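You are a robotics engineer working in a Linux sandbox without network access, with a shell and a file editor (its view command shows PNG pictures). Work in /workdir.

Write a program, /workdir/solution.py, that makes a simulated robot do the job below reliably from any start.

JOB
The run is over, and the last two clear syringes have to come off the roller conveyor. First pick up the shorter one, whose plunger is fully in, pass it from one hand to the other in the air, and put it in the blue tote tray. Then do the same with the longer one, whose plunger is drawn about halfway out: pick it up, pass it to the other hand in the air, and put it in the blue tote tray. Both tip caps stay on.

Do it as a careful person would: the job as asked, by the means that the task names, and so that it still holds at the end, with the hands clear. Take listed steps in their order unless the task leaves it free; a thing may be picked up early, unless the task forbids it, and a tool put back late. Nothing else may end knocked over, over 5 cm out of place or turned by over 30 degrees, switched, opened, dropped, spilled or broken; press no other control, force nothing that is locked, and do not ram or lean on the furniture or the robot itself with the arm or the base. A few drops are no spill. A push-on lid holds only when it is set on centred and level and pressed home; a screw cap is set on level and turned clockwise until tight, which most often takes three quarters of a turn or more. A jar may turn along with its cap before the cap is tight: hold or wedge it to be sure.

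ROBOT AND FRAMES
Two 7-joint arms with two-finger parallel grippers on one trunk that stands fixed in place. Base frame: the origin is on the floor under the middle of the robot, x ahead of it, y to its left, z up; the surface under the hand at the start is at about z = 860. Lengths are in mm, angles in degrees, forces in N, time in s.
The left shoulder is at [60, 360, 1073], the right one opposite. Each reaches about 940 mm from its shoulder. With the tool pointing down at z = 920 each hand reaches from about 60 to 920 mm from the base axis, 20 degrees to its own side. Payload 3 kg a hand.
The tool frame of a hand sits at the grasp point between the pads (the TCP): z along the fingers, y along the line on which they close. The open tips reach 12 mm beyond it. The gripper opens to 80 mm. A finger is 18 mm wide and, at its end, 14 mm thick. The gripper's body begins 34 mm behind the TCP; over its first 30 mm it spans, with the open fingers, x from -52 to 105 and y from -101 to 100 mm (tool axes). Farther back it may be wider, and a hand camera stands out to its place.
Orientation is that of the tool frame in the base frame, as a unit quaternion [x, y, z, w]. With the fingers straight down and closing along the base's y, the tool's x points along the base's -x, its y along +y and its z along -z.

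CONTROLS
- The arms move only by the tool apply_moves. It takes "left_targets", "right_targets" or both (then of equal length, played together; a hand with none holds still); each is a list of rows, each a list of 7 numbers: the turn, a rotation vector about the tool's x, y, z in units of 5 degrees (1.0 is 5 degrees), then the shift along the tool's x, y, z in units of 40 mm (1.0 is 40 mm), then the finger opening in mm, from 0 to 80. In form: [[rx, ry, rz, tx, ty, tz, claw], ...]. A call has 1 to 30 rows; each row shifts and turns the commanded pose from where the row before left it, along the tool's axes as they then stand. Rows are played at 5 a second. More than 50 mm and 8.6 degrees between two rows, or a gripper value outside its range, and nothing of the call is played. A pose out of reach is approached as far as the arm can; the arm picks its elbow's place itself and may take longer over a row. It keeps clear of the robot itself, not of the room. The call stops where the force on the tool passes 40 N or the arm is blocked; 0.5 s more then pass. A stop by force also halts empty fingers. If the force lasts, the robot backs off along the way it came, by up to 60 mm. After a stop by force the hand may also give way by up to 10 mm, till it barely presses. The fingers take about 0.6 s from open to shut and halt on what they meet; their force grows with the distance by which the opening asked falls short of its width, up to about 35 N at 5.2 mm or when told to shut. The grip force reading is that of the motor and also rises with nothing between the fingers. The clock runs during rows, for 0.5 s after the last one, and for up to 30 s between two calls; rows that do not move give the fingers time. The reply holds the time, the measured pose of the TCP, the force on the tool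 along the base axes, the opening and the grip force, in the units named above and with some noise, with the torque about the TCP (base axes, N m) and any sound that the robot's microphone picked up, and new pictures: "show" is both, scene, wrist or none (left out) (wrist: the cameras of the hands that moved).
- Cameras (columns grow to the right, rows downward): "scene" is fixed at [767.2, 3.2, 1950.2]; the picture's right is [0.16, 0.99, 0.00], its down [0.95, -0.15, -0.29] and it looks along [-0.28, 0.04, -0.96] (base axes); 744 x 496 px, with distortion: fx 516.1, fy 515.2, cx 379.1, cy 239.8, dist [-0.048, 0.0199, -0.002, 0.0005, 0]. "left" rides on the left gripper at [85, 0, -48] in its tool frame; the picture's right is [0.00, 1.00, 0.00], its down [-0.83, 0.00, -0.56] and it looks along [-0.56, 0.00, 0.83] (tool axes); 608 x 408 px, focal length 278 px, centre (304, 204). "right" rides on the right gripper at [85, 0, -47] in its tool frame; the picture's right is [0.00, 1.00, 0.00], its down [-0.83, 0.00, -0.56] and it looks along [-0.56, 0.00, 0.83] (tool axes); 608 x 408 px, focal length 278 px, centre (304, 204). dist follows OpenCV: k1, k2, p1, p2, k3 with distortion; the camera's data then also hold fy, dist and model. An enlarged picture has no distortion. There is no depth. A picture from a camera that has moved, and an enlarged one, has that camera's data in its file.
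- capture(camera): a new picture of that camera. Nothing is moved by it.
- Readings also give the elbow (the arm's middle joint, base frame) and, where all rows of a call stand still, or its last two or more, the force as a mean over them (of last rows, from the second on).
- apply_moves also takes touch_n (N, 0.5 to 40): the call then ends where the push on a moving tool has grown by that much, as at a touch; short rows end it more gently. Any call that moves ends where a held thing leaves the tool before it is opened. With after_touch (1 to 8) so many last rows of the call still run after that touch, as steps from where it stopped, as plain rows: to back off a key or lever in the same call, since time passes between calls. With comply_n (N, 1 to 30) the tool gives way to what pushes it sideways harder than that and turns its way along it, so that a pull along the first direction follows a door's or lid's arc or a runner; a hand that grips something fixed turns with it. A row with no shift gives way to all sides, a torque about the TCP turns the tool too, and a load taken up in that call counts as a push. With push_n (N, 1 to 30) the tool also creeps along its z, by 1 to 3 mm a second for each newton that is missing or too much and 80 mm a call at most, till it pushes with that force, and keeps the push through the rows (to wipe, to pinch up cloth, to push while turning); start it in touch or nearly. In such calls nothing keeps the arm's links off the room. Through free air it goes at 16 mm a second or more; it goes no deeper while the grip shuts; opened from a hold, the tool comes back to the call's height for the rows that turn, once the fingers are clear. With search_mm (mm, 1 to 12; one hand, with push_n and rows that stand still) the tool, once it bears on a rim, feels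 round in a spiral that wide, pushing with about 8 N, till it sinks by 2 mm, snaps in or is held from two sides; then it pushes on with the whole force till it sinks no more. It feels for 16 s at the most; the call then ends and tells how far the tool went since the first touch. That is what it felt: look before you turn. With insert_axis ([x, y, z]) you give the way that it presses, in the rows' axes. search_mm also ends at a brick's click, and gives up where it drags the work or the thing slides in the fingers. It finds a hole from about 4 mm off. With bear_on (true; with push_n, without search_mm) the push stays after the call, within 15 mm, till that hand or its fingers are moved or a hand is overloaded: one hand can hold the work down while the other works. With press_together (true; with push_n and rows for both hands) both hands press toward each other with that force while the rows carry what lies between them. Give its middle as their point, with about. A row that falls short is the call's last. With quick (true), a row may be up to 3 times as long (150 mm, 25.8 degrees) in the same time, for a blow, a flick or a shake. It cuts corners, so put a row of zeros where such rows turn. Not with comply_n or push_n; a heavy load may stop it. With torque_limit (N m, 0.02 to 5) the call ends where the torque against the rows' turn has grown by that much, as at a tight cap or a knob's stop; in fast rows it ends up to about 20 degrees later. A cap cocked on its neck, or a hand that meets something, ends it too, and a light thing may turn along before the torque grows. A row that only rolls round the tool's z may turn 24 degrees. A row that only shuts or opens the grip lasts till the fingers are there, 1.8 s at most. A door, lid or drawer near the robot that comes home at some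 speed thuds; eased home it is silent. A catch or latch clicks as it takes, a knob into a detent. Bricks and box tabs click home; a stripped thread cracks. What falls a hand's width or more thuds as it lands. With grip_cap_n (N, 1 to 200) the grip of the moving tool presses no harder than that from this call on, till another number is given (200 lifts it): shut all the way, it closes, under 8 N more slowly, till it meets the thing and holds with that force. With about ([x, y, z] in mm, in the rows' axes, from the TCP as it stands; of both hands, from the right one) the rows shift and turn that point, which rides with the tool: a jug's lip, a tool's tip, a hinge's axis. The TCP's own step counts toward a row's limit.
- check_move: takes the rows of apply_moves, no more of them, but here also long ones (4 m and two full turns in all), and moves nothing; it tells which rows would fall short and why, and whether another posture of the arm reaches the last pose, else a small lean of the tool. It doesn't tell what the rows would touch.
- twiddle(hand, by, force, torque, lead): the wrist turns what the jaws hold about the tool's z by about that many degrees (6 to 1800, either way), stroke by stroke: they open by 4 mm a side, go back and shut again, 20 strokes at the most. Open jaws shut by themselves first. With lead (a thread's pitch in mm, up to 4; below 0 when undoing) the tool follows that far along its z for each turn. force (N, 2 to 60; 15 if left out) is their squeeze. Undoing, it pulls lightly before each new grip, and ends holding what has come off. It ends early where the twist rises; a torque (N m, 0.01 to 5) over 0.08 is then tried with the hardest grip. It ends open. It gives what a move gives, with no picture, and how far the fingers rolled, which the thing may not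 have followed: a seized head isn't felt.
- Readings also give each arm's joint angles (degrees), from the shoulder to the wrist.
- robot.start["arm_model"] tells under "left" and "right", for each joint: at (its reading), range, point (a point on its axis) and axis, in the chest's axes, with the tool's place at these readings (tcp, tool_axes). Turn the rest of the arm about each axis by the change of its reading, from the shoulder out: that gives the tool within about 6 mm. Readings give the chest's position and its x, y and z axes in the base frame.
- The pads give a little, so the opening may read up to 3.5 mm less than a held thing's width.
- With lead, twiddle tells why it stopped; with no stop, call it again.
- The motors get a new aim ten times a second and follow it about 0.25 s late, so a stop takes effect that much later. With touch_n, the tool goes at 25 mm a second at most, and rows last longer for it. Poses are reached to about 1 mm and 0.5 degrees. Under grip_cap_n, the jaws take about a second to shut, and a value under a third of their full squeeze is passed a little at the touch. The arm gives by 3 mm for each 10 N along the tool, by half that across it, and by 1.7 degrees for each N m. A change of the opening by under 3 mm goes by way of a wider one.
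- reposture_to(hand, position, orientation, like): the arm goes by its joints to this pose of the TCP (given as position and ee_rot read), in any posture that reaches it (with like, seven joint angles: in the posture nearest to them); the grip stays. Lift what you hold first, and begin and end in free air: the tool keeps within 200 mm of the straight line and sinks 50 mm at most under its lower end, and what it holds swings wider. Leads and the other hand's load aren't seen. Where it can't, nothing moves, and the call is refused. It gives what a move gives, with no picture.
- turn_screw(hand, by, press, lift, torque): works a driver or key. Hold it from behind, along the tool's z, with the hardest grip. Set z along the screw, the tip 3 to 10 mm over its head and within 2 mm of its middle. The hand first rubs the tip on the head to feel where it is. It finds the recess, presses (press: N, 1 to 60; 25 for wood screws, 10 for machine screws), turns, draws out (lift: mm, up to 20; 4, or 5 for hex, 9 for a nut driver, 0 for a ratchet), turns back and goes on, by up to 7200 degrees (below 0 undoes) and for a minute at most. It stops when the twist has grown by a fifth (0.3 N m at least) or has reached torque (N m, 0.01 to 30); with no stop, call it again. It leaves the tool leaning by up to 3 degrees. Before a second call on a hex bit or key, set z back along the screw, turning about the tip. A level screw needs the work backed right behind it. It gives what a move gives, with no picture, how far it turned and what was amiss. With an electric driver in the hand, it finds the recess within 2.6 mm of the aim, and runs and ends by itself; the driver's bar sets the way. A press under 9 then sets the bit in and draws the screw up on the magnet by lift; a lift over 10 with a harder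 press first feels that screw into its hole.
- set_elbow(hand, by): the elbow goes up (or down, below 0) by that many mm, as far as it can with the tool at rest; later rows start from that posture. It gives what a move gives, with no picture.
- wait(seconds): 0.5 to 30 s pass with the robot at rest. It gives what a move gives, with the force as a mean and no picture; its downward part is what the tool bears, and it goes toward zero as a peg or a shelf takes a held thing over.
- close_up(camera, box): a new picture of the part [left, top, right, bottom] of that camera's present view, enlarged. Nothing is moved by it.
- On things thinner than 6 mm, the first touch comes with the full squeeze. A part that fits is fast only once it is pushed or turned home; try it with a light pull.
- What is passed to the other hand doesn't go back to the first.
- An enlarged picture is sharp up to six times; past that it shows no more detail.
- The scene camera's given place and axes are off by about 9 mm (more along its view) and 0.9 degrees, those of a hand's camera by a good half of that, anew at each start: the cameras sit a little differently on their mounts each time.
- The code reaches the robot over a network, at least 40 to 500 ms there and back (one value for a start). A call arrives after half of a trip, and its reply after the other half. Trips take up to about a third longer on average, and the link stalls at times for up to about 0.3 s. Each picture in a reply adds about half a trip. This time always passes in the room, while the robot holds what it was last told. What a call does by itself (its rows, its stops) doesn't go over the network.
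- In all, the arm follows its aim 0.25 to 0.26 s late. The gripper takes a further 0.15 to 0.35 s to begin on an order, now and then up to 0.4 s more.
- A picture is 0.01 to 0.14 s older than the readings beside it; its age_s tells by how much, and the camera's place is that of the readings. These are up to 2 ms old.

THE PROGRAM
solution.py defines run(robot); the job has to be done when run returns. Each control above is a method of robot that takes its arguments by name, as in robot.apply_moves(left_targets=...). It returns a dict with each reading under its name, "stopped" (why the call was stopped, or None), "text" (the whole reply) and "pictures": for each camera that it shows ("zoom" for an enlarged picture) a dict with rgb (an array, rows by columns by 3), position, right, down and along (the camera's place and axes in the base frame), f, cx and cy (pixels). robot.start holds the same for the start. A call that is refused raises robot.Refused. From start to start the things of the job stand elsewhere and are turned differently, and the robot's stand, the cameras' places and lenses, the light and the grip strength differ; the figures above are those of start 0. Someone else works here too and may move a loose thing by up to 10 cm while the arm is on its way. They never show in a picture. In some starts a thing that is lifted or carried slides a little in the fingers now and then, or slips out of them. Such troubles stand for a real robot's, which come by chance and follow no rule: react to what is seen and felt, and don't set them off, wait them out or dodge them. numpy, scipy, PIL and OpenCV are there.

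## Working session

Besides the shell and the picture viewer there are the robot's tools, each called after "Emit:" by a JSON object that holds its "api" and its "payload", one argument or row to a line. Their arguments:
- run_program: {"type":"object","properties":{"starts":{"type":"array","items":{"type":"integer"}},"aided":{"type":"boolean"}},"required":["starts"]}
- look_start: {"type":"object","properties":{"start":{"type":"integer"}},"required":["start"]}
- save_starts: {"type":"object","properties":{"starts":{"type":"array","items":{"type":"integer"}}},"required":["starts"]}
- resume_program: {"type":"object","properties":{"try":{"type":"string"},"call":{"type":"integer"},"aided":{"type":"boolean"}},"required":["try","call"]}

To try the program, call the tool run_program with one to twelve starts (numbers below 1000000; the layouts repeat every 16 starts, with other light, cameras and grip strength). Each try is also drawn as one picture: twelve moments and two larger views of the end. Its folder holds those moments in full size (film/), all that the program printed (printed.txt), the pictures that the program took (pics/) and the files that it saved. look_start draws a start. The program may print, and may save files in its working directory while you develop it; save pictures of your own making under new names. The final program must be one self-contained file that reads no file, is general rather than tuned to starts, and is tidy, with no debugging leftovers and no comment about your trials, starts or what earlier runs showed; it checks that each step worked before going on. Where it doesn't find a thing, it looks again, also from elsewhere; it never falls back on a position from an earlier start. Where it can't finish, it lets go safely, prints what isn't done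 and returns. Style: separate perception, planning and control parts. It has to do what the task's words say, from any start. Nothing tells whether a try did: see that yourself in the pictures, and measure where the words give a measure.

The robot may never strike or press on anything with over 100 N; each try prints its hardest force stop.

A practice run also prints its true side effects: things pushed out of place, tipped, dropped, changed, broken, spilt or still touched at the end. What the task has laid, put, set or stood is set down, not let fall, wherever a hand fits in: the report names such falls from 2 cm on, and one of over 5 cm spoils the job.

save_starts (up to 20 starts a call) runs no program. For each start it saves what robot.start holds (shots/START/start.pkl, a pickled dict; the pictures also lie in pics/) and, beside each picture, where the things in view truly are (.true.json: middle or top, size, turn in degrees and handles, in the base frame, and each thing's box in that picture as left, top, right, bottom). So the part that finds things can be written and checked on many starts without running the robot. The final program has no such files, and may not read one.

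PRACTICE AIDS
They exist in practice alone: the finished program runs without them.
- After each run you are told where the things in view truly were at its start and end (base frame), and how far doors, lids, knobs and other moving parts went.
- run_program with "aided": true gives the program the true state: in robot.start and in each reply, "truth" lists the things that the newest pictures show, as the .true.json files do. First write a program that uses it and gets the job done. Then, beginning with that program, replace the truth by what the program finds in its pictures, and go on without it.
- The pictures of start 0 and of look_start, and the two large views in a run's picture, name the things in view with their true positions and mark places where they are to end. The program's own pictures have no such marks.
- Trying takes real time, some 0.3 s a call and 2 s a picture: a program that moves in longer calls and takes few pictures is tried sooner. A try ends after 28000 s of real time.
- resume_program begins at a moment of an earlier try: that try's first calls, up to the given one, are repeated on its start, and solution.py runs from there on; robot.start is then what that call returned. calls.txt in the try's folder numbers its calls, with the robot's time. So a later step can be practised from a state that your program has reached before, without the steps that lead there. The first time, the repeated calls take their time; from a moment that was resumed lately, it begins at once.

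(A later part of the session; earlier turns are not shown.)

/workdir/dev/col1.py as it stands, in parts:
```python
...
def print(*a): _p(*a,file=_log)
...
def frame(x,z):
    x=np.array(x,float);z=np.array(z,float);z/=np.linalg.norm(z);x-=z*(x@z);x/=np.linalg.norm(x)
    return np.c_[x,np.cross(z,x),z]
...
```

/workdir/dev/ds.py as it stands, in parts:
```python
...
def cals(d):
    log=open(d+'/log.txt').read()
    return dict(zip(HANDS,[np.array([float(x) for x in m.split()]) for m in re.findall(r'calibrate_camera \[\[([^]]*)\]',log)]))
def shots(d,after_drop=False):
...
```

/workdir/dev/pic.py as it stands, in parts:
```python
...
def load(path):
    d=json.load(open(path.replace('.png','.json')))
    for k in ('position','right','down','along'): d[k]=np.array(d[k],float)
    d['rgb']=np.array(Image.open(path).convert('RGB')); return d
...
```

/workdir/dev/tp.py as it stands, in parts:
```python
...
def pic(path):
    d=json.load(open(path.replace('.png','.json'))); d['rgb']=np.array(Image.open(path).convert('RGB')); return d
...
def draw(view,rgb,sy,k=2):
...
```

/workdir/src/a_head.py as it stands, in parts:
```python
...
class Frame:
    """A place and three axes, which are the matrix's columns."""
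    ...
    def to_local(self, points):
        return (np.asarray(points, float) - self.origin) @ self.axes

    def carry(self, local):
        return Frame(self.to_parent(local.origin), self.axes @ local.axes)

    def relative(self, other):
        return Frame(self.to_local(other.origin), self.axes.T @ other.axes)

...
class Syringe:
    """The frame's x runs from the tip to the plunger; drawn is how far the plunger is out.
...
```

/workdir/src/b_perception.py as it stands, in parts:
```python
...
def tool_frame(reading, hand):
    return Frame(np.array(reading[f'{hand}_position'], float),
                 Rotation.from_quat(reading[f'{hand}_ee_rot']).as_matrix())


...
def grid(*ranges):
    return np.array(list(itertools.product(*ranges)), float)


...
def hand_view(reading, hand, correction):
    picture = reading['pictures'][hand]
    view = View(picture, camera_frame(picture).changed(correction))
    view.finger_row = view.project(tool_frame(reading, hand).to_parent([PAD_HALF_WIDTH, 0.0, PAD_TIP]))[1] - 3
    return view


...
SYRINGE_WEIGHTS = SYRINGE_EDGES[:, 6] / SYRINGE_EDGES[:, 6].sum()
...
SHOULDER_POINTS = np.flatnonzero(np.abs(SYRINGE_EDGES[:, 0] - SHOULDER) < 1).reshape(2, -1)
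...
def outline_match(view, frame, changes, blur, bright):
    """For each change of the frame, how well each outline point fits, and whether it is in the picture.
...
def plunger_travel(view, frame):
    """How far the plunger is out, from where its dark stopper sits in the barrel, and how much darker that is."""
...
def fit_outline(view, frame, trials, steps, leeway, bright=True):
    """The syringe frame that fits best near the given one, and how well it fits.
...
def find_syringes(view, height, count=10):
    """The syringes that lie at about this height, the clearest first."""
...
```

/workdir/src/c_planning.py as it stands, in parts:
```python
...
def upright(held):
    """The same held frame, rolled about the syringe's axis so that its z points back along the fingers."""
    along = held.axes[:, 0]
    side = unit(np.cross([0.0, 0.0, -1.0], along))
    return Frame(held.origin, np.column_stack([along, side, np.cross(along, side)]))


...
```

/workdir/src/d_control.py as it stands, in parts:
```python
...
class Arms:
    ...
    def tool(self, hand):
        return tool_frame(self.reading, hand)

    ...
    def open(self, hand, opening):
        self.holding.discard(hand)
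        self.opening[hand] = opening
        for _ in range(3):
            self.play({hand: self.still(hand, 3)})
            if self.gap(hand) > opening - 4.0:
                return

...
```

```bash
cd /workdir; cat src/c_planning.py src/d_control.py; cat dev/build.sh; ls dev runs/022_start10 runs/022_start10/pics | head -100
```

```text
# ---------------------------------------------------------------------------------------------------------------------
# Planning
# ---------------------------------------------------------------------------------------------------------------------

FINGERS_DOWN = np.diag([-1.0, 1.0, -1.0])
SIDE = {'left': 1.0, 'right': -1.0}
OTHER = {'left': 'right', 'right': 'left'}
WRIST_MIDDLE, WRIST_SWING = -45.0, 135.0

NOSE_GRIP, REAR_GRIP = -12.0, 22.0      # the two stations on the barrel where the hands take hold
GRIP_DEPTH, SHALLOW_DEPTH = -1.5, 7.5   # the barrel's axis along the tool's z, in a deep grip and in a poor one
ROLLER_PITCH = 31.75
PICK_OPENING, PASS_OPENING, LAY_OPENING = 34.0, 45.0, 28.0
FINGER_THICKNESS = 14.0
WALL_LEAN = 10.0                        # how far the tray's floor ends inside its rim
CARRY_Z, PASS_Z, LOOK_Z, PARK_Z = 985.0, 1085.0, 1080.0, 1190.0
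SLOT_OFFSET = 28.0


def pose(position, yaw=0.0, roll=0.0, pitch=0.0):
    """A tool pose; with all angles 0 the fingers point down and the camera is on the robot's side."""
    spin = Rotation.from_euler('ZYX', [yaw, pitch, roll], degrees=True).as_matrix()
    return Frame(np.array(position, float), spin @ FINGERS_DOWN)


def at_height(frame, height):
    return Frame(np.array([frame.origin[0], frame.origin[1], height]), frame.axes)


def shifted(frame, shift):
    return Frame(frame.origin + shift, frame.axes)


def shoulder_of(hand):
    return np.array([60.0, 360.0 * SIDE[hand], 1073.0])


def bearing_of(hand, position):
    return heading(position - shoulder_of(hand))


def wrist_angle(hand, position, yaw):
    """The last joint's angle for this yaw at this place, with the elbow up."""
    return (SIDE[hand] * (yaw - bearing_of(hand, position)) - WRIST_MIDDLE + 180.0) % 360.0 - 180.0 + WRIST_MIDDLE


def angles_of(hand, tool):
    """Yaw, roll and pitch of a tool pose, with the yaw counted so that it does not jump within the wrist's range."""
    yaw, pitch, roll = Rotation.from_matrix(tool.axes @ FINGERS_DOWN).as_euler('ZYX', degrees=True)
    return np.array([bearing_of(hand, tool.origin) + SIDE[hand] * wrist_angle(hand, tool.origin, yaw), roll, pitch])


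def row_count(hand, start, goal, pace):
    swing = np.linalg.norm(angles_of(hand, goal) - angles_of(hand, start))
    return max(1, int(np.ceil(max(np.linalg.norm(goal.origin - start.origin) / pace, swing / 6.5))))


def rows_between(hand, start, goal, count, opening):
    """Rows for apply_moves that lead straight from one pose to another."""
    places = np.linspace(start.origin, goal.origin, count + 1)
    angles = np.linspace(angles_of(hand, start), angles_of(hand, goal), count + 1)
    poses = [pose(place, *angle) for place, angle in zip(places, angles)]
    steps = [before.relative(after) for before, after in zip(poses, poses[1:])]
    return [[*(Rotation.from_matrix(step.axes).as_rotvec(degrees=True) / 5.0).tolist(),
             *(step.origin / 40.0).tolist(), float(opening)] for step in steps]


def parking_pose(hand):
    return pose([400.0, 500.0 * SIDE[hand], PARK_Z])


def points_down(tool):
    return tool.axes[2, 2] < -0.7


def easy_joints(hand, tool):
    """Roughly the posture that reaches a pose from above, with the elbow up."""
    wrist = wrist_angle(hand, tool.origin, float(angles_of(hand, tool)[0]))
    return [-SIDE[hand] * bearing_of(hand, tool.origin), 0.0, 0.0, 120.0, 0.0, 70.0, wrist]


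def search_poses(near):
    """Hands and poses from which to look over all that is in reach, those closest to a given place first."""
    views = []
    for hand in ('right', 'left'):
        for bearing, radius in ((0, 470), (45, 400), (-40, 450), (85, 360), (-20, 600), (-55, 330)):
            yaw = bearing * SIDE[hand]
            outward = turn([0, 0, yaw])[:, 0]
            place = shoulder_of(hand) + outward * radius
            distance = 0.0 if near is None else flat_distance(place + outward * 110.0, near)
            views.append((distance, hand, at_height(pose(place, yaw), 1170.0)))
    return [view[1:] for view in sorted(views, key=lambda view: view[0])]


def within_reach(hand, point):
    return flat_distance(point, shoulder_of(hand)) < 790.0


def grasp_pose(hand, syringe, station):
    """Fingers down across the barrel, the camera on the tip's side unless the wrist cannot turn that far."""
    yaw = heading(syringe.frame.axes[:, 0])
    reachable = abs(wrist_angle(hand, syringe.frame.origin, yaw) - WRIST_MIDDLE) < WRIST_SWING
    return pose(syringe.point(station), yaw if reachable else yaw + 180.0)


def hover_pose(hand, syringe):
    """A pose above the syringe from which the hand's camera sees all of it."""
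    middle = grasp_pose(hand, syringe, 5.0)
    return shifted(middle, middle.axes[:, 0] * 18.0 + UP * 135.0)


def finger_outline(opening):
    """Points that cover both fingers, in the tool frame."""
    return grid([-9, 9], np.outer([-1, 1], opening / 2 + np.linspace(0, FINGER_THICKNESS, 3)).ravel(), [0])


def flat_gap(points, syringes):
    """How far the points are from the nearest syringe's axis, seen from above."""
    return min((np.linalg.norm(points[:, None, :2] - syringe.spine()[:, :2], axis=-1).min() for syringe in syringes),
               default=np.inf)


def free_stations(hand, syringe, tray, beside):
    """The stations at which the open fingers keep off the tray's walls and the other syringes, the best first."""
    def is_free(station):
        fingers = grasp_pose(hand, syringe, station).to_parent(finger_outline(PICK_OPENING))
        off_walls = tray.room(fingers) > WALL_LEAN or max(map(tray.room, fingers)) < 0.0
        return off_walls and flat_gap(fingers, beside) > BARREL_RADIUS

    stations = [REAR_GRIP, NOSE_GRIP, REAR_GRIP + 18.0, NOSE_GRIP - 16.0]
    camera_at_plunger = grasp_pose(hand, syringe, 0.0).axes[:, 0] @ syringe.frame.axes[:, 0] > 0
    return list(filter(is_free, [NOSE_GRIP, REAR_GRIP, *stations[2:]] if camera_at_plunger else stations))


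def grip_station(held):
    """The station of a held syringe that lies between the pads."""
    return float(-held.origin[0] / held.axes[0, 0])


def is_shallow(held):
    """Whether the barrel sits so near the fingertips that a small slide would lose it."""
    return held.to_parent([grip_station(held), 0.0, 0.0])[2] > SHALLOW_DEPTH


def roller_top(groove, conveyor, tray):
    """The tool pose over the roller next to a groove, on the tray's side."""
    toward_tray = np.sign((tray.frame.origin - groove.origin) @ conveyor)
    return shifted(groove, conveyor * toward_tray * ROLLER_PITCH / 2)


def pass_point(tray):
    x, y, _ = tray.frame.origin
    return np.array([np.clip(x, 430.0, 600.0), np.clip(y, -200.0, 200.0), PASS_Z])


def carry_route(tool, tray, conveyor):
    """Poses that lead to the tray. From the conveyor they follow it as far as the table, so as not to cross the gap."""
    route = []
    if conveyor is not None:
        way = tray.frame.origin - tool.origin
        along, inward = (axis * np.sign(way @ axis) for axis in (conveyor, np.cross(UP, conveyor)))
        route.append(at_height(shifted(tool, along * max(way @ along - 50.0, 0.0) + inward * 20.0), CARRY_Z))
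    return route + [at_height(pose(pass_point(tray)), CARRY_Z)]


def offer_pose(giver, tray):
    return pose(pass_point(tray) + [17.0, 0.0, 0.0], roll=-90.0 * SIDE[giver])


def take_pose(giver_tool, held):
    """The pose in which the other hand faces the giver and has the free part of the barrel between its pads."""
    station = grip_station(held)
    station += (REAR_GRIP - NOSE_GRIP) * (1.0 if station < (NOSE_GRIP + REAR_GRIP) / 2 else -1.0)
    x, _, z = held.to_parent([station, 0.0, 0.0])
    tilt = np.clip(np.degrees(np.arctan(held.axes[2, 0] / held.axes[0, 0])), -10.0, 10.0)
    local = Frame(np.array([x, 0.0, z + GRIP_DEPTH]), turn([0, -tilt, 0]) @ turn([180, 0, 0]))
    return giver_tool.carry(local)


def upright(held):
    """The same held frame, rolled about the syringe's axis so that its z points back along the fingers."""
    along = held.axes[:, 0]
    side = unit(np.cross([0.0, 0.0, -1.0], along))
    return Frame(held.origin, np.column_stack([along, side, np.cross(along, side)]))


def tray_yaw(hand, tray):
    """The tool yaw along the tray's long side that is easier on the wrist."""
    yaw = heading(tray.frame.axes[:, 0])
    return min((yaw, yaw + 180.0), key=lambda y: abs(wrist_angle(hand, tray.frame.origin, y)))


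def tray_look_pose(hand, tray, beside):
    """A pose that shows the whole tray, off to one side so that a held syringe does not hide those in it."""
    middle = at_height(pose(tray.frame.origin, tray_yaw(hand, tray)), LOOK_Z)
    taken = sum(middle.to_local(syringe.frame.origin)[1] for syringe in beside)
    return Frame(middle.to_parent([55.0, -45.0 * np.sign(taken), 0.0]), middle.axes)


def slot_pose(hand, tray, carried, beside):
    """The tool pose that lays the carried syringe along the tray, clear of the walls and of the syringes in it."""
    middle = pose(tray.frame.origin, tray_yaw(hand, tray))
    spine = carried.spine()

    def merit(offset):
        tool = Frame(middle.to_parent([offset[0] - spine[:, 0].mean(), offset[1], 0.0]), middle.axes)
        axis, fingers = tool.to_parent(spine), tool.to_parent(finger_outline(LAY_OPENING))
        margins = [12.0, tray.room(axis) - WALL_LEAN - FLANGE_RADIUS, tray.room(fingers) - 24.0,
                   flat_gap(axis, beside) - 2 * FLANGE_RADIUS, flat_gap(fingers, beside) - FLANGE_RADIUS]
        return min(margins) - 0.02 * abs(offset[0]) - 0.05 * abs(abs(offset[1]) - SLOT_OFFSET), tool

    offsets = grid(np.arange(-32, 33, 8), np.arange(-44, 45, 4))
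    return at_height(max(map(merit, offsets), key=lambda option: option[0])[1], TRAY_FLOOR_Z + PAD_TIP)


# ---------------------------------------------------------------------------------------------------------------------
# Control
# ---------------------------------------------------------------------------------------------------------------------

LIGHT_GRIP, FULL_GRIP = 4.0, 200.0


class Setback(Exception):
    """A step failed, and the syringe has to be looked for again."""


class Stuck(Exception):
    """A step failed, and there is no other way to try."""


class Arms:
    """Moves the two arms and checks every move against the readings."""

    def __init__(self, robot):
        self.robot = robot
        self.reading = robot.start
        self.opening = {hand: self.gap(hand) for hand in HANDS}
        self.holding = set()

    def tool(self, hand):
        return tool_frame(self.reading, hand)

    def gap(self, hand):
        return float(np.clip(self.reading[f'{hand}_finger_gap'], 0.0, 80.0))

    def has_barrel(self, hand):
        return 13.0 < self.gap(hand) < 21.0

    def still(self, hand, count):
        return [[0.0] * 6 + [self.opening[hand]]] * count

    def play(self, rows, show=None, **options):
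        """Play rows for one or both hands, and give the reason if they were stopped."""
        total = len(next(iter(rows.values())))
        for first in range(0, total, 30):
            if show and first + 30 >= total:
                options['show'] = show
            targets = {f'{hand}_targets': part[first:first + 30] for hand, part in rows.items()}
            self.reading = self.robot.apply_moves(**targets, **options)
            self.check_hold()
            if self.reading['stopped']:
                break
        return self.reading['stopped']

    def check_hold(self):
        gone = 'left the tool' in (self.reading['stopped'] or '') and len(self.holding) == 1
        lost = {hand for hand in self.holding if gone or self.gap(hand) < 13.0}
        self.holding -= lost
        if lost and not self.holding:
            raise Setback(f'it slipped out of the {lost.pop()} hand')

    def glide(self, goals, pace, settle=0, **options):
        count = max(row_count(hand, self.tool(hand), goal, pace) for hand, goal in goals.items())
        return self.play({hand: rows_between(hand, self.tool(hand), goal, count, self.opening[hand])
                          + self.still(hand, settle) for hand, goal in goals.items()}, **options)

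    def is_at(self, hand, goal, tolerance):
        error = goal.relative(self.tool(hand))
        twist = np.degrees(Rotation.from_matrix(error.axes).magnitude())
        return np.linalg.norm(error.origin) <= tolerance and twist <= 1.0 + tolerance / 3

    def move(self, hand, goal, pace=35.0, tolerance=6.0):
        """Go straight to a pose in free air; try again, and then from a fresh posture, where the hand falls short."""
        for attempt in range(3):
            if attempt:
                self.raise_elbow(hand)
            stopped = self.glide({hand: goal}, pace)
            if self.is_at(hand, goal, tolerance):
                return
            if stopped and 'force' in stopped:
                raise Setback(f'the {hand} hand met something on its way')
        if not self.is_at(hand, goal, max(tolerance, 4.0)):
            raise Setback(f'the {hand} hand could not reach {goal.origin.round()}')

    def reposture(self, hand, goal):
        """Go by the joints to a pose in free air, ending with the elbow up, and tell whether that was allowed."""
        try:
            self.reading = self.robot.reposture_to(hand=hand, position=goal.origin.tolist(),
                                                   orientation=Rotation.from_matrix(goal.axes).as_quat().tolist(),
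                                                   like=easy_joints(hand, goal))
        except self.robot.Refused:
            return False
        self.check_hold()
        return True

    def raise_elbow(self, hand):
        """Undo the sideways drift of the elbow, so that it stays clear of the room."""
        tool = self.tool(hand)
        drift = abs(self.reading[f'{hand}_joint angles'][2])
        if points_down(tool) and tool.origin[2] > CARRY_Z - 10.0 and drift > 10.0:
            self.reposture(hand, tool)

    def rise(self, hand, height, pace=15.0):
        if self.tool(hand).origin[2] < height - 5.0:
            self.glide({hand: at_height(self.tool(hand), height)}, pace)

    def draw_back(self, hand):
        tool = self.tool(hand)
        self.glide({hand: shifted(tool, tool.axes[:, 2] * -140.0)}, 20.0)

    def travel(self, hand, goal):
        """Bring an empty hand to a pose by way of a safe height. It may fall short."""
        self.rise(hand, min(goal.origin[2], LOOK_Z), 25.0)
        if goal.origin[2] < LOOK_Z or not self.reposture(hand, goal):
            self.glide({hand: goal}, 40.0)
        self.raise_elbow(hand)

    def park(self, hand):
        if not self.is_at(hand, parking_pose(hand), 30.0):
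            self.travel(hand, parking_pose(hand))

    def feel_down(self, hand, goal, pace=1.0, force=2.0):
        """Go slowly toward a pose, and tell whether something was touched on the way."""
        return bool(self.glide({hand: goal}, pace, touch_n=force))

    def close(self, hand, force):
        """Shut the fingers, and tell whether they hold a barrel."""
        self.opening[hand] = 0.0
        self.play({hand: self.still(hand, 3)}, grip_cap_n=force)
        if self.gap(hand) >= 21.0:
            self.play({hand: self.still(hand, 5)})
        if self.has_barrel(hand):
            self.holding.add(hand)
        return self.has_barrel(hand)

    def open(self, hand, opening):
        self.holding.discard(hand)
        self.opening[hand] = opening
        for _ in range(3):
            self.play({hand: self.still(hand, 3)})
            if self.gap(hand) > opening - 4.0:
                return

    def picture(self, *hands):
        """A reading with new pictures from these hands, taken at rest."""
        self.play({hand: self.still(hand, 1) for hand in hands}, show='wrist')
        return self.reading
#!/bin/sh
cd /workdir; cat src/a_head.py src/b_perception.py src/c_planning.py src/d_control.py src/e_job.py > solution.py
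for f in "$@"; do cat dev/$f.py >> solution.py; done
python -c "import ast;ast.parse(open('/workdir/solution.py').read())" && wc -l solution.py
dev:
aided1.py
aided2.py
aided3.py
build.sh
cal.pkl
cd.py
col1.py
collect.py
drop.py
ds.py
ed.py
fing.pkl
fing.py
fing2.pkl
fing2.py
handeye.py
he.pkl
hook.py
j.py
lib0.py
mont.py
moved.py
pic.py
shallow.py
short.py
t1.py
t10.py
t11.py
t12.py
t13.py
t14.py
t15.py
t2.py
t3.py
t4.py
t5.py
t6.py
t7.py
t8.py
t9.py
tp.py

runs/022_start10:
calls.txt
film
film.png
log.txt
pics
printed.txt
r002.pkl
r004.pkl
r007.pkl
r010.pkl
r020.pkl
r026.pkl
r030.pkl
r040.pkl
r042.pkl
r048.pkl
r052.pkl
r055.pkl
r058.pkl
r061.pkl
r071.pkl
r076.pkl
r078.pkl
r081.pkl
r085.pkl
r088.pkl
r091.pkl
r093.pkl
r096.pkl
r098.pkl
r101.pkl
r104.pkl
r107.pkl
r109.pkl
r112.pkl
r115.pkl
r118.pkl
r120.pkl
r123.pkl
r125.pkl
solution.py

runs/022_start10/pics:
000_left.json
000_left.png
000_right.json
000_right.png
000_scene.json
000_scene.png
002_left.json
002_left.png
002_right.json
002_right.png
005_scene.json
005_scene.png
009_right.json
```

```bash
cd /workdir; cat dev/hook.py dev/shallow.py dev/ds.py; ls runs/022_start10/pics | tr '\n' ' '
```

```text
# dev logging
import time as _t, pickle as _pk
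np.set_printoptions(precision=1,suppress=True,linewidth=200)
_log=open('log.txt','w',buffering=1)
def L(*a): print(*a,file=_log)
_n=[0]
class _R:
    def __init__(s,r): s._r=r; s.start=r.start; s.Refused=r.Refused
    def __getattr__(s,k):
        f=getattr(s._r,k)
        def g(**kw):
            _n[0]+=1
            try: r=f(**kw)
            except Exception as e: L(_n[0],k,'REFUSED',e); raise
            hs=[h for h in HANDS if h+'_targets' in kw or kw.get('hand')==h]
            o={a:b for a,b in kw.items() if not a.endswith('targets') and a not in('position','orientation','like')}
            for h in hs:
                L(f"{_n[0]} {k[:5]} {h[0]} n{len(kw.get(h+'_targets',[]))} t{r['clock']} p{np.array(r[h+'_position'])} g{r[h+'_finger_gap']} F{np.array(r[h+'_contact_force'])} J{np.round(r[h+'_joint angles']).astype(int)} E{np.round(r[h+'_elbow']).astype(int)}",o or '',('STOP '+r['stopped']) if r['stopped'] else '', 'HEARD' if 'heard' in r['text'] else '')
            if r.get('pictures') and hs and r.get('truth'):
                T=tool_frame(r,hs[-1])
                for t in r['truth']:
                    if t['name']=='syringe':
                        q=T.to_local(t['centre']); L('   truth',*(('in',q) if np.linalg.norm(q)<60 else ('at',t['centre'])),t['yaw'],t['tilt'])
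                    if t['name']=='blue tote tray': L('   truth tray',t['centre'],t['yaw'])
            if not hs: L(_n[0],k,o)
            if r.get('pictures'): _pk.dump({a:b for a,b in r.items() if a!='pictures'},open(f'r{_n[0]:03d}.pkl','wb'))
            return r
        return g
def _d(x):
    if isinstance(x,Syringe): return f'<{x.frame.origin} yaw{heading(x.frame.axes[:,0]):.0f} p{np.degrees(np.arcsin(x.frame.axes[2,0])):.0f} d{x.drawn:.0f} q{x.quality:.2f}>'
    if isinstance(x,Tray): return f'<T{x.frame.origin} yaw{heading(x.frame.axes[:,0]):.0f} q{x.quality:.2f}>'
    if isinstance(x,Frame): return f'<F{x.origin} ax{x.axes[:,0]*57.3}>'
    if isinstance(x,(list,tuple)): return '['+' '.join(map(_d,x))+']'
    if isinstance(x,float): return f'{x:.2f}'
    return str(x)
def _w(name):
    f=globals()[name]
    def g(*a,**k):
        r=f(*a,**k); L('   =',name,_d(r)); return r
    globals()[name]=g
for _k in ('calibrate_camera','find_syringes','refit_lying','find_strays','find_changes','free_stations','cap_is_on','refit_held','find_tray','tray_is_at','slot_pose'): _w(_k)
def _m(name):
    f=getattr(Job,name)
    def g(s,*a,**k):
        L('##',name,*[_d(x) for x in a])
        try: return f(s,*a,**k)
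        except (Setback,Stuck) as e: L('!!',name,e); raise
    setattr(Job,name,g)
for _k in ('transfer','locate','pick_up','pass_over','lay_down','finish'): _m(_k)
_run=run
def run(robot): _run(_R(robot))


# dev: the first deepening of each syringe stops short
_dg=Job.deepen_grip; _dn=[0]
def _deepen(s,hand,rest):
    _dn[0]+=1
    return _dg(s,hand,shifted(rest,UP*(11.0 if _dn[0] in(1,3) else 0.0)))
Job.deepen_grip=_deepen
# hand pictures of hooked runs, with their readings
exec(open('/workdir/dev/tp.py').read())
import re,os
def cals(d):
    log=open(d+'/log.txt').read()
    return dict(zip(HANDS,[np.array([float(x) for x in m.split()]) for m in re.findall(r'calibrate_camera \[\[([^]]*)\]',log)]))
def shots(d,after_drop=False):
    log=open(d+'/log.txt').read(); cal=cals(d)
    m=re.search(r'DROP.*\n(\d+)',log); n0=int(m[1]) if m and after_drop else 0
    files=[f for f in sorted(glob.glob(d+'/pics/*.png')) if not os.path.basename(f).startswith('000')]
    js={g:json.load(open(g.replace('.png','.json'))) for g in files}; used=set()
    for f in sorted(glob.glob(d+'/r*.pkl')):
        n=int(f[-7:-4]); r=pickle.load(open(f,'rb'))
        if 'left_position' not in r: continue
        for h in HANDS:
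            T=tool_frame(r,h)
            for g in files:
                j=js[g]
                if g.endswith(h+'.png') and g not in used and abs(j.get('time_s',r['clock'])-r['clock'])<0.3 and np.linalg.norm(T.to_local(j['position'])-[85,0,-47])<6:
                    used.add(g); r2=dict(r,pictures={h:pic(g)})
                    if n>n0: yield n,g,hand_view(r2,h,cal[h]),r2,h
                    break
000_left.json 000_left.png 000_right.json 000_right.png 000_scene.json 000_scene.png 002_left.json 002_left.png 002_right.json 002_right.png 005_scene.json 005_scene.png 009_right.json 009_right.png 013_right.json 013_right.png 026_right.json 026_right.png 034_right.json 034_right.png 039_right.json 039_right.png 053_left.json 053_left.png 055_left.json 055_left.png 063_left.json 063_left.png 068_right.json 068_right.png 072_scene.json 072_scene.png 076_right.json 076_right.png 080_right.json 080_right.png 092_right.json 092_right.png 098_scene.json 098_scene.png 101_right.json 101_right.png 105_right.json 105_right.png 109_right.json 109_right.png 113_right.json 113_right.png 116_right.json 116_right.png 119_right.json 119_right.png 122_right.json 122_right.png 125_right.json 125_right.png 128_left.json 128_left.png 132_right.json 132_right.png 135_left.json 135_left.png 138_left.json 138_left.png 141_right.json 141_right.png 145_left.json 145_left.png 148_right.json 148_right.png 151_right.json 151_right.png 154_left.json 154_left.png 157_left.json 157_left.png 
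```

```bash
cd /workdir; python -c "
import cv2,numpy as np
ims=[cv2.imread(f'runs/022_start10/pics/{n}_right.png') for n in ('068','076','092','026')]
cv2.imwrite('/tmp/m.png',np.vstack([np.hstack(ims[:2]),np.hstack(ims[2:])]))"; cat dev/tp.py
```

```text
import pickle,json,time,glob,sys
exec(open('/workdir/src/a_head.py').read()+open('/workdir/src/b_perception.py').read())
np.set_printoptions(precision=1,suppress=True,linewidth=170)
from PIL import Image
def pic(path):
    d=json.load(open(path.replace('.png','.json'))); d['rgb']=np.array(Image.open(path).convert('RGB')); return d
def truth(s):
    T=[]
    for f in ('scene','left','right'): T+=json.load(open(f'/workdir/shots/{s%16}/pics/000_{f}.true.json'))['things']
    tr=[t for t in T if t['name']=='blue tote tray'][0]
    sy=sorted({tuple(t['centre']) for t in T if t['name']=='syringe'},key=lambda c:-c[0])
    return tr,[np.array(c) for c in sy],(-90 if s%16==6 else -45)
def draw(view,rgb,sy,k=2):
    im=cv2.resize(np.ascontiguousarray(rgb),None,fx=k,fy=k,interpolation=cv2.INTER_CUBIC)
    for s in sy:
        if isinstance(s,Tray):
            P=s.frame.to_parent(np.array([[1,1,0],[1,-1,0],[-1,-1,0],[-1,1,0]])*[*TRAY_HALF,0]); 
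            cv2.polylines(im,[np.round((view.project(P)+.5)*k).astype(np.int32)],True,(0,255,0),1); continue
        f=Frame(s.frame.origin,facing(view,s.frame.origin,s.frame.axes))
        for p in view.project(f.to_parent(SYRINGE_EDGES[:,:3])): cv2.circle(im,tuple(np.round((p+.5)*k-.5).astype(int)),1,(255,0,0),-1)
        p=view.project(s.point(STOPPER_IN+s.drawn)); cv2.putText(im,'%.2f %d'%(s.quality,s.drawn),tuple(np.round(p*k+[14,0]).astype(int)),0,.5,(255,255,0),1)
    return im
```

View /tmp/m.png

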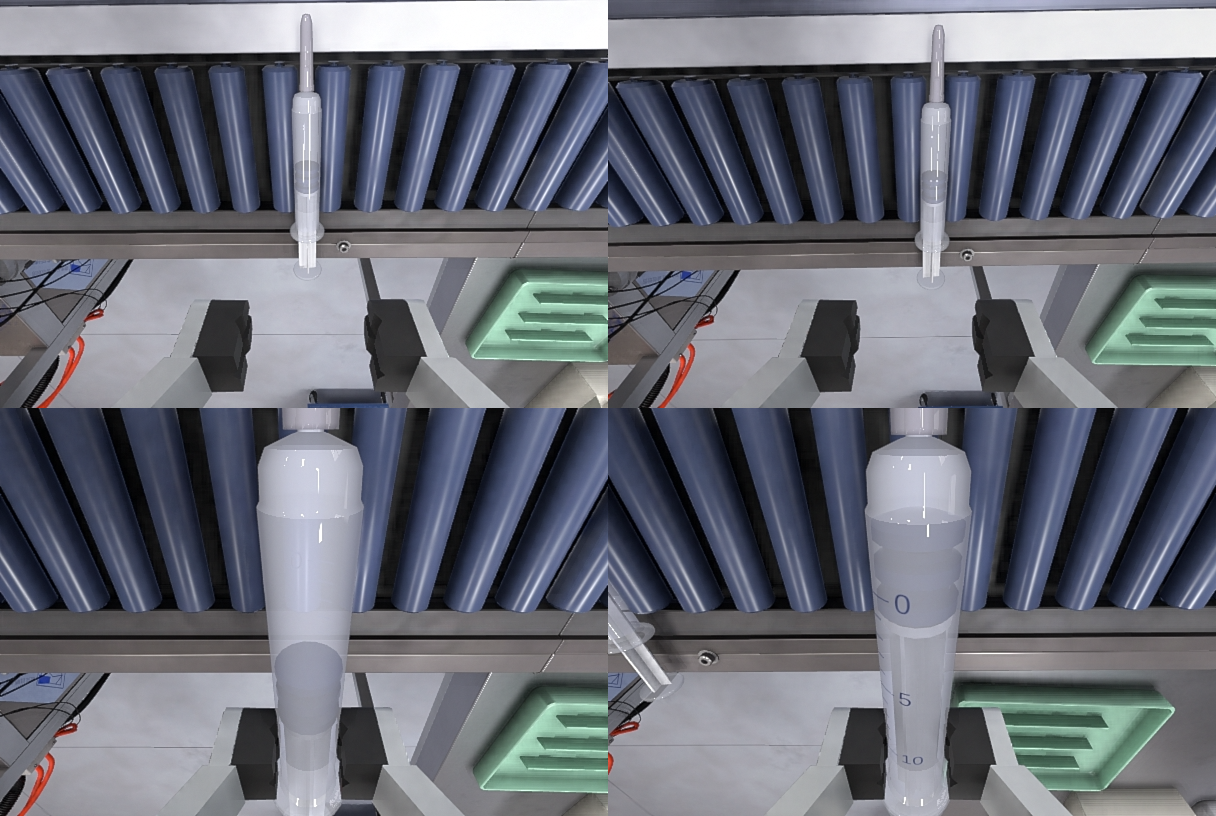

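```bash
cd /workdir; cat > dev/t16.py <<'E'
exec(open('/workdir/dev/ds.py').read())
exec(open('/workdir/src/c_planning.py').read())
d='runs/022_start10'
out=[]
for n,g,v,r,h in shots(d):
    if n in (20,71):
        T=tool_frame(r,h)
        held=upright(Frame(np.array([22.6,0,2.]),np.diag([-1.,1,-1])))
        trials = grid(np.arange(-8, 9, 2), [0], np.arange(-10, 7, 2), [0], np.arange(-12, 13, 3), [0])
        f,q=fit_outline(v,T.carry(held),trials,(1, 0.4, 1, 0, 1, 0.4), np.array([5, 1, 5, 1, 6, 1]))
        print(n,T.relative(f).origin,T.relative(f).axes[:,0]*57.3,q)
        (m,),(s,)=outline_match(v,f,np.zeros(6),1.0,True)
        print(m,s)
        out.append(draw(v,r['pictures'][h]['rgb'],[Syringe(f,0,q)],1))
    if n in (52,58):
        f=find_syringes(v,882)[0]
        (m,),(s,)=outline_match(v,f.frame,np.zeros(6),0.7,True)
        print(n,f.quality,f.frame.origin,plunger_travel(v,f.frame),m[SHOULDER_POINTS],m@SYRINGE_WEIGHTS)
        out.append(draw(v,r['pictures'][h]['rgb'],[f],1))
Image.fromarray(np.vstack([np.hstack(out[:2]),np.hstack(out[2:])])).save('/tmp/m.png')
E
python dev/t16.py
```

```text
20 [21.9 -0.  13.4] [-57.3   0.5   1.9] 0.6330110274437455
[ 0.7  0.5  0.6  0.7  0.8  0.4  0.8  0.4  0.   0.3  0.8  0.9  0.8  0.9  0.9  0.9  0.9  0.9  0.9  0.7  0.4  0.8  0.6  0.6  0.9  0.9  0.9  0.9  0.8  0.5  0.6  0.5  0.3
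 -0.2 -0.   0.  -0.1  0.8  0.8  0.7  0.8  0.8  0.4  0.1  0.3  0.8  0.6  0.5  0.   0.   0.   0.   0.   0.   0.   0.7  0.   0.3  0.4  0.3 -0.  -0.  -0.   0.3  0.   0.
  0.   0.   0.   0.   0.   0.9  0.   0.1  0.8  0.2 -0.1 -0.   0.5  0.2] [ True  True  True  True  True  True  True  True  True  True  True  True  True  True  True  True  True  True  True  True  True  True  True  True  True  True  True  True
  True  True  True  True  True  True  True  True  True  True  True  True  True  True  True  True  True  True  True  True False False False False False False False  True
 False  True  True  True  True  True  True  True False False False False False False False  True False  True  True  True  True  True  True  True]
52 0.38340559991457634 [ 591.9 -433.   886.5] (31.0, 0.1399831771850586) [[0.4 0.3]
 [0.3 0.4]] 0.6828884921203426
58 0.7432986985877883 [ 589.2 -430.4  889.2] (33.0, 0.14415645599365234) [[0.9 0.9]
 [0.8 0.9]] 0.7432986985877883
71 [21.1 -0.2  7.9] [-56.9  -0.4   7.1] 0.13774020226852102
[ 0.3  0.4  0.7  0.   0.1  0.  -0.   0.3  0.  -0.  -0.   0.3  0.3  0.8  0.9  0.9  0.9  0.9  0.4  0.   0.4  0.7  0.5  0.1  0.2  0.6  0.8  0.3  0.5  0.6  0.4  0.5 -0.4
 -0.5 -0.5  0.5  0.9  0.9  0.9  0.9  1.   0.9  0.9  0.3  0.9  0.6  0.   0.1  0.   0.   0.   0.   0.   0.   0.   0.1  0.   0.3  0.9  0.2  0.   0.6  0.4  0.   0.   0.
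  0.   0.   0.   0.   0.   0.2  0.   0.2  0.   0.   0.1 -0.  -0.   0.2] [ True  True  True  True  True  True  True  True  True  True  True  True  True  True  True  True  True  True  True  True  True  True  True  True  True  True  True  True
  True  True  True  True  True  True  True  True  True  True  True  True  True  True  True  True  True  True  True  True False False False False False False False  True
 False  True  True  True  True  True  True  True False False False False False False False  True False  True  True  True  True  True  True  True]
```

View /tmp/m.png

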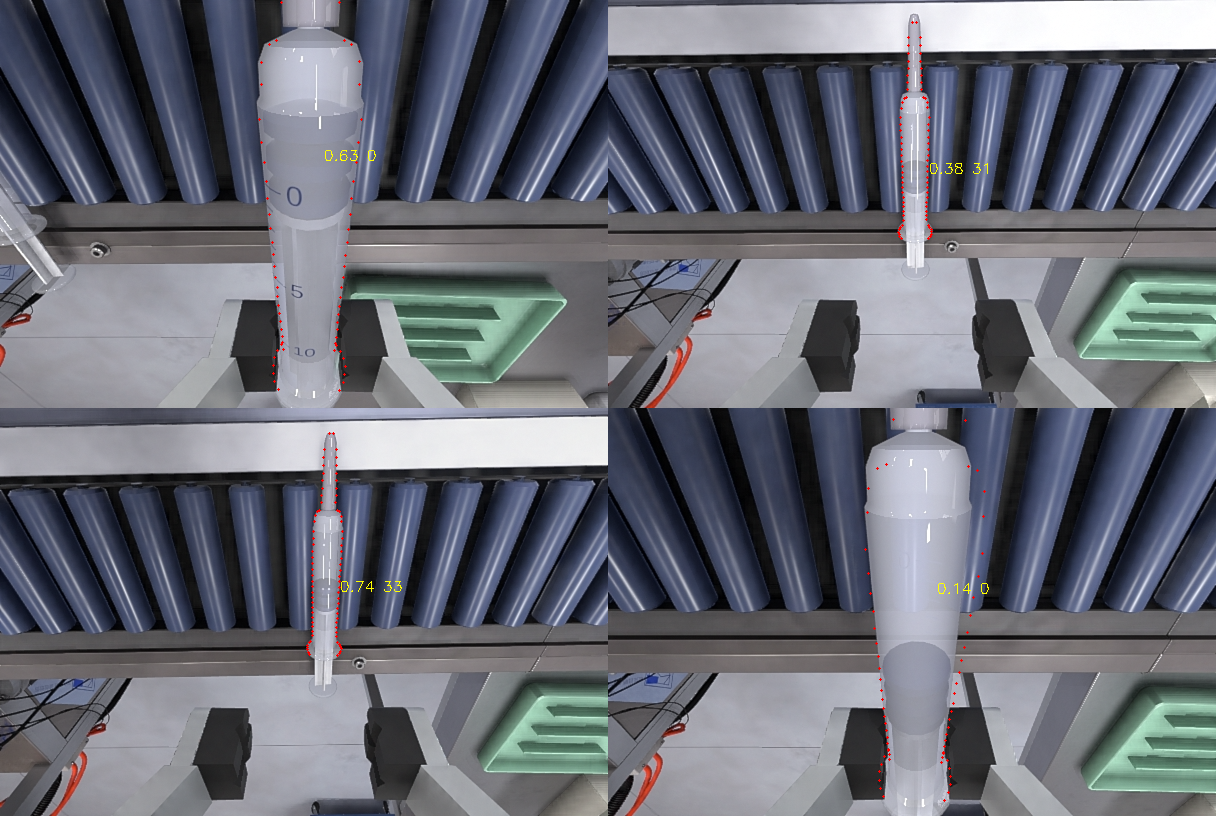

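```bash
cd /workdir; ls runs | wc -l; ls runs | tr '\n' ' '; nproc; cat > dev/t17.py <<'E'
exec(open('/workdir/dev/ds.py').read())
exec(open('/workdir/src/c_planning.py').read())
data=[]
for d in sorted(glob.glob('runs/*')):
    if not os.path.exists(d+'/log.txt') or not glob.glob(d+'/r*.pkl'): continue
    try:
        for n,g,v,r,h in shots(d):
            if not 13<r[h+'_finger_gap']<21: continue
            T=tool_frame(r,h)
            t=[T.to_local(t['centre']) for t in r.get('truth') or [] if t['name']=='syringe']
            t=[q for q in t if np.linalg.norm(q)<60 and abs(q[1])<4]
            m=re.search(rf'\n{n} apply.*\n(?:   .*\n)*?   = refit_held <F\[([^]]*)\] ax\[([^]]*)\]',open(d+'/log.txt').read())
            if m: data.append((d,n,g,h,t[0] if t else None,np.array(m[1].split(),float),np.array(m[2].split(),float)))
    except Exception as e: print(d,e)
print(len(data),sum(x[4] is not None for x in data))
pickle.dump(data,open('dev/held.pkl','wb'))
E
python dev/t17.py
```

```text
97
002_start1 003_start0 004_start0 005_start0 006_start1 006_start2 006_start3 006_start4 006_start5 006_start6 006_start7 006_start8 007_start0 007_start8 008_start10 008_start11 008_start12 008_start13 008_start14 008_start15 008_start16 008_start17 008_start18 008_start19 008_start20 008_start9 009_start0 009_start13 009_start3 009_start6 009_start7 009_start9 010_start13 010_start6 011_start12 011_start15 011_start21 011_start30 012_start12 012_start15 013_start12 013_start15 013_start37 013_start46 014_start0 014_start1 014_start2 014_start3 014_start4 014_start5 014_start6 014_start7 015_start100 015_start101 015_start102 015_start103 015_start104 015_start105 015_start106 015_start107 015_start108 015_start109 015_start110 015_start111 016_start0 016_start1 016_start14 016_start9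 017_start0 017_start1 017_start3 017_start9 018_start0 018_start1 018_start10 018_start14 019_start0 019_start1 019_start3 019_start5 019_start8 019_start9 020_start0 020_start1 020_start12 020_start14 020_start15 020_start5 021_start10 021_start11 021_start13 021_start2 021_start4 021_start6 021_start7 022_start10 022_start106 2
334 213
```

```bash
cd /workdir; cat > dev/t18.py <<'E'
exec(open('/workdir/dev/ds.py').read())
exec(open('/workdir/src/c_planning.py').read())
import sys
data=pickle.load(open('dev/held.pkl','rb'))
def old(view,tool,held):
    trials = grid(np.arange(-8, 9, 2), [0], np.arange(-10, 7, 2), [0], np.arange(-12, 13, 3), [0])
    f,q=fit_outline(view, tool.carry(held), trials, (1, 0.4, 1, 0, 1, 0.4), np.array([5, 1, 5, 1, 6, 1]))
    return tool.relative(f),q
def new(view,tool,held):
    trials = grid(np.arange(-8, 9, 2), [0], np.arange(-4, 5, 2), [0], np.arange(-12, 13, 3), [0])
    fits=[fit_outline(view, tool.carry(Frame(np.array([held.origin[0],0,z]),held.axes)), trials, (1, 0.4, 1, 0, 1, 0.4), np.array([5, 1, 5, 1, 6, 1])) for z in (-2,5,12)]
    f,q=max(fits,key=lambda f:f[1])
    return tool.relative(f),q
res=[]
for d,n,g,h,t,o,ax in data[int(sys.argv[1])::2]:
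    r=pickle.load(open(f'{d}/r{n:03d}.pkl','rb')); r['pictures']={h:pic(g)}
    v=hand_view(r,h,cals(d)[h]); T=tool_frame(r,h); s=np.sign(ax[0])
    held=upright(Frame(np.array([o[0],0,2.]),np.diag([s,1,s])))
    t0=time.process_time(); a,qa=old(v,T,held); t1=time.process_time(); b,qb=new(v,T,held); t2=time.process_time()
    res.append((d,n,h,s,t,a.origin,a.axes[2,0]*57.3,qa,b.origin,b.axes[2,0]*57.3,qb,t1-t0,t2-t1))
pickle.dump(res,open(f'/tmp/res{sys.argv[1]}.pkl','wb'))
E
export OMP_NUM_THREADS=1; (python dev/t18.py 0 & python dev/t18.py 1; wait); cat > dev/t19.py <<'E'
import pickle,numpy as np
np.set_printoptions(precision=1,suppress=True,linewidth=170)
R=pickle.load(open('/tmp/res0.pkl','rb'))+pickle.load(open('/tmp/res1.pkl','rb'))
print('time',np.mean([r[-2] for r in R]),np.mean([r[-1] for r in R]))
for name,i in (('old',5),('new',8)):
    q=np.array([r[i+2] for r in R]); print(name,'q<.45',(q<=.45).sum(),np.percentile(q,[1,5,25,50])*100)
    e=np.array([r[i]-r[4] for r in R if r[4] is not None and r[i+2]>.45]); print(np.percentile(e,[0,2,50,98,100],axis=0).T)
for r in sorted(R,key=lambda r:r[:2]):
    if min(r[7],r[10])<=.45 or abs(r[5][2]-r[8][2])>2: print(r[0][5:],r[1],r[2],r[3],r[4],'|',r[5],'%.0f %.2f'%r[6:8],'|',r[8],'%.0f %.2f'%r[9:11])
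E
python dev/t19.py
```

```text
time 0.10780846880538907 0.2944105865059881
old q<.45 46 [12.3 25.2 62.5 71.1]
[[-1.7 -1.6 -0.2  3.5  4.8]
 [-2.  -1.5 -0.1  1.   1.2]
 [-1.4 -0.4  1.4  6.6  9.9]]
new q<.45 35 [16.5 28.8 65.1 71.7]
[[-1.9 -1.6 -0.1  3.3  6.1]
 [-2.  -1.5 -0.1  1.   1.2]
 [-2.  -0.5  1.2  6.7  7.9]]
010_start13 30 left -1.0 None | [-7.9 -0.4  5.6] 4 0.42 | [-9.1 -0.5  3.9] -1 0.65
010_start6 29 left -1.0 None | [-8.7 -0.3  6.6] 2 0.62 | [-7.3 -0.1  9.4] 7 0.65
011_start15 30 left -1.0 [-12.5  -0.5   2.8] | [-11.6  -0.2   4.3] 2 0.42 | [-11.2  -0.3   5.3] 3 0.38
011_start15 56 right -1.0 [20.6 -0.3  0.2] | [20.3  0.4  2.3] 2 0.19 | [20.2  0.4  2.2] 2 0.19
011_start15 68 left -1.0 [-12.1   0.1   3.2] | [-11.4  -0.1   4.2] 2 0.45 | [-8.7  0.   3.1] 2 0.70
011_start21 53 right -1.0 [23.4  0.5 -1.2] | [23.1 -0.1 -0.9] 4 0.42 | [23.1 -0.1 -0.9] 4 0.42
011_start21 64 left -1.0 [-11.3   0.3   0.7] | [-11.7  -0.8   3.5] -0 0.48 | [-10.6  -0.7   8. ] 5 0.62
011_start30 55 right -1.0 [23.5  0.1  0.2] | [20.7  0.3  0.9] 2 0.20 | [20.8  0.3  0.7] 2 0.20
012_start15 33 left -1.0 None | [-10.5   0.    3.4] 2 0.40 | [-10.5   0.    3.4] 2 0.40
012_start15 65 right -1.0 None | [22.7 -0.2  1.4] 2 0.30 | [22.7 -0.2  1.4] 2 0.31
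013_start12 60 right -1.0 None | [22.7  0.3  4.8] 0 0.34 | [23.   0.3  4.1] 1 0.40
013_start15 33 left -1.0 None | [-11.8  -0.1   3.9] 2 0.42 | [-11.8  -0.1   3.9] 2 0.42
013_start46 32 left -1.0 None | [-10.5  -0.9   7.6] 6 0.64 | [-11.6  -0.2   3.9] 1 0.69
014_start1 59 right -1.0 [21.8 -0.3  1. ] | [20.1 -0.3  3.1] 1 0.22 | [20.1 -0.3  3.1] 1 0.24
014_start1 69 left -1.0 [-13.1   0.3   4.1] | [-9.6  0.6 14. ] 11 0.48 | [-13.2  -0.2   2.1] -8 0.60
014_start2 73 right -1.0 [21.7  0.2 -0.6] | [21.9  0.2  0.4] 1 0.22 | [21.8  0.2  0.5] 1 0.22
014_start3 60 right -1.0 [21.8 -0.6 -0.3] | [22.  -0.2  1.1] 0 0.23 | [22.1 -0.3  1. ] 0 0.23
014_start7 76 right -1.0 [22.5  0.1  1.4] | [21.7  0.2  2.1] 1 0.33 | [21.8  0.2  2. ] 1 0.37
015_start101 34 left -1.0 None | [-7.  -0.6  5.3] 3 0.40 | [-7.3  0.6 10.4] 6 0.53
015_start101 72 left -1.0 None | [-9.6 -0.2  4.6] 2 0.36 | [-10.4  -0.1   4. ] 1 0.42
015_start105 32 left -1.0 None | [-11.6  -0.2   5.5] 3 0.38 | [-11.9  -0.2   5.1] 2 0.39
015_start106 69 left -1.0 None | [-9.3  0.9 13.2] 9 0.33 | [-11.3  -0.9   6.6] 1 0.60
015_start108 31 left -1.0 None | [-11.6   1.    4.4] 4 0.44 | [-12.7   0.2   7.9] 4 0.47
015_start111 32 left -1.0 None | [-10.9  -0.3   2.8] 2 0.41 | [-11.   -0.3   2.8] 2 0.41
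015_start111 69 left -1.0 None | [-8.8 -0.3  3.5] 2 0.40 | [-8.8 -0.3  3.5] 2 0.40
017_start3 61 right -1.0 [22.4 -0.2  9.5] | [21.9  0.2  9.6] 0 0.22 | [22.   0.1  9.5] 0 0.22
017_start3 91 right -1.0 [ 40.4   0.  -10.6] | [38.  -0.6 -3.2] -2 0.27 | [38.  -0.7 -3.1] -2 0.26
017_start3 93 right -1.0 [ 40.1  -0.2 -10.8] | [39.  -0.7 -2. ] -3 0.12 | [32.2 -0.8 -8.8] 10 0.18
019_start3 61 right -1.0 [23.4 -0.4  7.5] | [22.3 -0.2  8.4] 1 0.23 | [22.3 -0.2  8.4] 1 0.23
019_start3 119 left -1.0 [-11.7  -0.1  -0. ] | [-4.7 -1.5 -1. ] 4 0.27 | [-12.   -1.    7.9] 4 0.53
019_start5 34 left -1.0 [-9.7  0.1  0.6] | [-9.2  0.3  2.3] 1 0.28 | [-9.1  0.2  2.9] 1 0.29
019_start8 33 left -1.0 [-10.7   0.6   0.8] | [-9.2 -0.4  9.6] 9 0.50 | [-11.7   0.6   0.3] -5 0.63
019_start9 79 right -1.0 [22.1  0.3 -2.8] | [22.7 -0.1 -3. ] -4 0.12 | [23.2 -0.1 -3.1] -1 0.12
020_start0 42 right -1.0 [22.  -0.1  0.7] | [20.4  0.1  1.6] -9 0.15 | [20.2  0.1  2.1] -9 0.16
020_start1 39 right -1.0 [25.3 -0.   1.5] | [20.9 -0.   0.6] 6 0.11 | [20.9 -0.5 14.9] -12 0.24
020_start1 91 left -1.0 [-9.7  0.2  0.2] | [-7.   0.7 10.9] 10 0.38 | [-9.7 -0.1  0.1] -6 0.55
020_start14 39 right -1.0 [23.5  0.1  1.6] | [19.8 -0.5 -0.6] 4 0.11 | [20.  -0.5 -0.9] 4 0.11
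020_start14 79 right -1.0 [22.7 -0.3 -0.7] | [21.  -0.2  1.4] 1 0.19 | [21.  -0.3  1.4] 1 0.19
020_start15 90 left -1.0 [-11.1   0.3  -1.1] | [-10.5  -0.3   0.3] 2 0.40 | [-10.5  -0.2   0.3] 2 0.40
020_start5 34 left -1.0 [-8.1 -0.1 -0.1] | [-7.9  0.2  2.8] 2 0.33 | [-8.3  0.2  2.5] -1 0.76
020_start5 62 right -1.0 [25.5  0.   0.4] | [24.3  0.2  2.5] -0 0.38 | [24.3  0.2  2.5] -0 0.38
021_start10 102 right -1.0 [23.2  0.  13.4] | [21.7 -0.4 12.1] -4 0.52 | [21.7 -0.5 15.3] 2 0.55
021_start10 124 right -1.0 [-9.9 -0.5 -4.2] | [-9.1 -1.   4. ] 7 0.09 | [-11.6  -0.3  -2.6] -5 0.13
021_start10 126 right -1.0 [-9.8  0.4 -4.2] | [-7.7  0.2  5.7] -5 0.16 | [-9.   0.6  8.3] -2 0.21
021_start11 48 left -1.0 [-10.7   0.8   0.2] | [-9.9  1.1  2.2] 1 0.43 | [-9.9  1.   2.1] 1 0.45
021_start2 52 right -1.0 [-14.3   0.3   5.2] | [-13.7  -0.4   6.7] 1 0.40 | [-8.2 -0.4  5. ] 2 0.64
021_start2 95 right -1.0 [23.2 -0.3  2.5] | [23.4  0.1  2.8] 1 0.43 | [23.3  0.1  3. ] 0 0.42
021_start4 56 right -1.0 [-13.4  -0.5   2.6] | [-11.7  -0.3   5.2] 2 0.35 | [-11.6  -0.2   5.1] 2 0.35
021_start4 110 left -1.0 [-10.6  -0.1  -4. ] | [-9.4 -0.7 -3.9] -1 0.32 | [-10.3  -0.9   9.9] 10 0.37
021_start7 41 right -1.0 [21.  -0.3  0.7] | [18.6  0.3  2. ] 0 0.26 | [18.6  0.3  2. ] 0 0.28
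022_start10 71 right -1.0 [24.8  0.1 11. ] | [21.1 -0.2  7.9] 7 0.14 | [22.9 -0.5 11.7] 3 0.56
022_start106 87 left -1.0 [-8.7  0.5  1.7] | [-5.9  1.1 11. ] 9 0.18 | [-9.   1.1 13.3] 8 0.43
```

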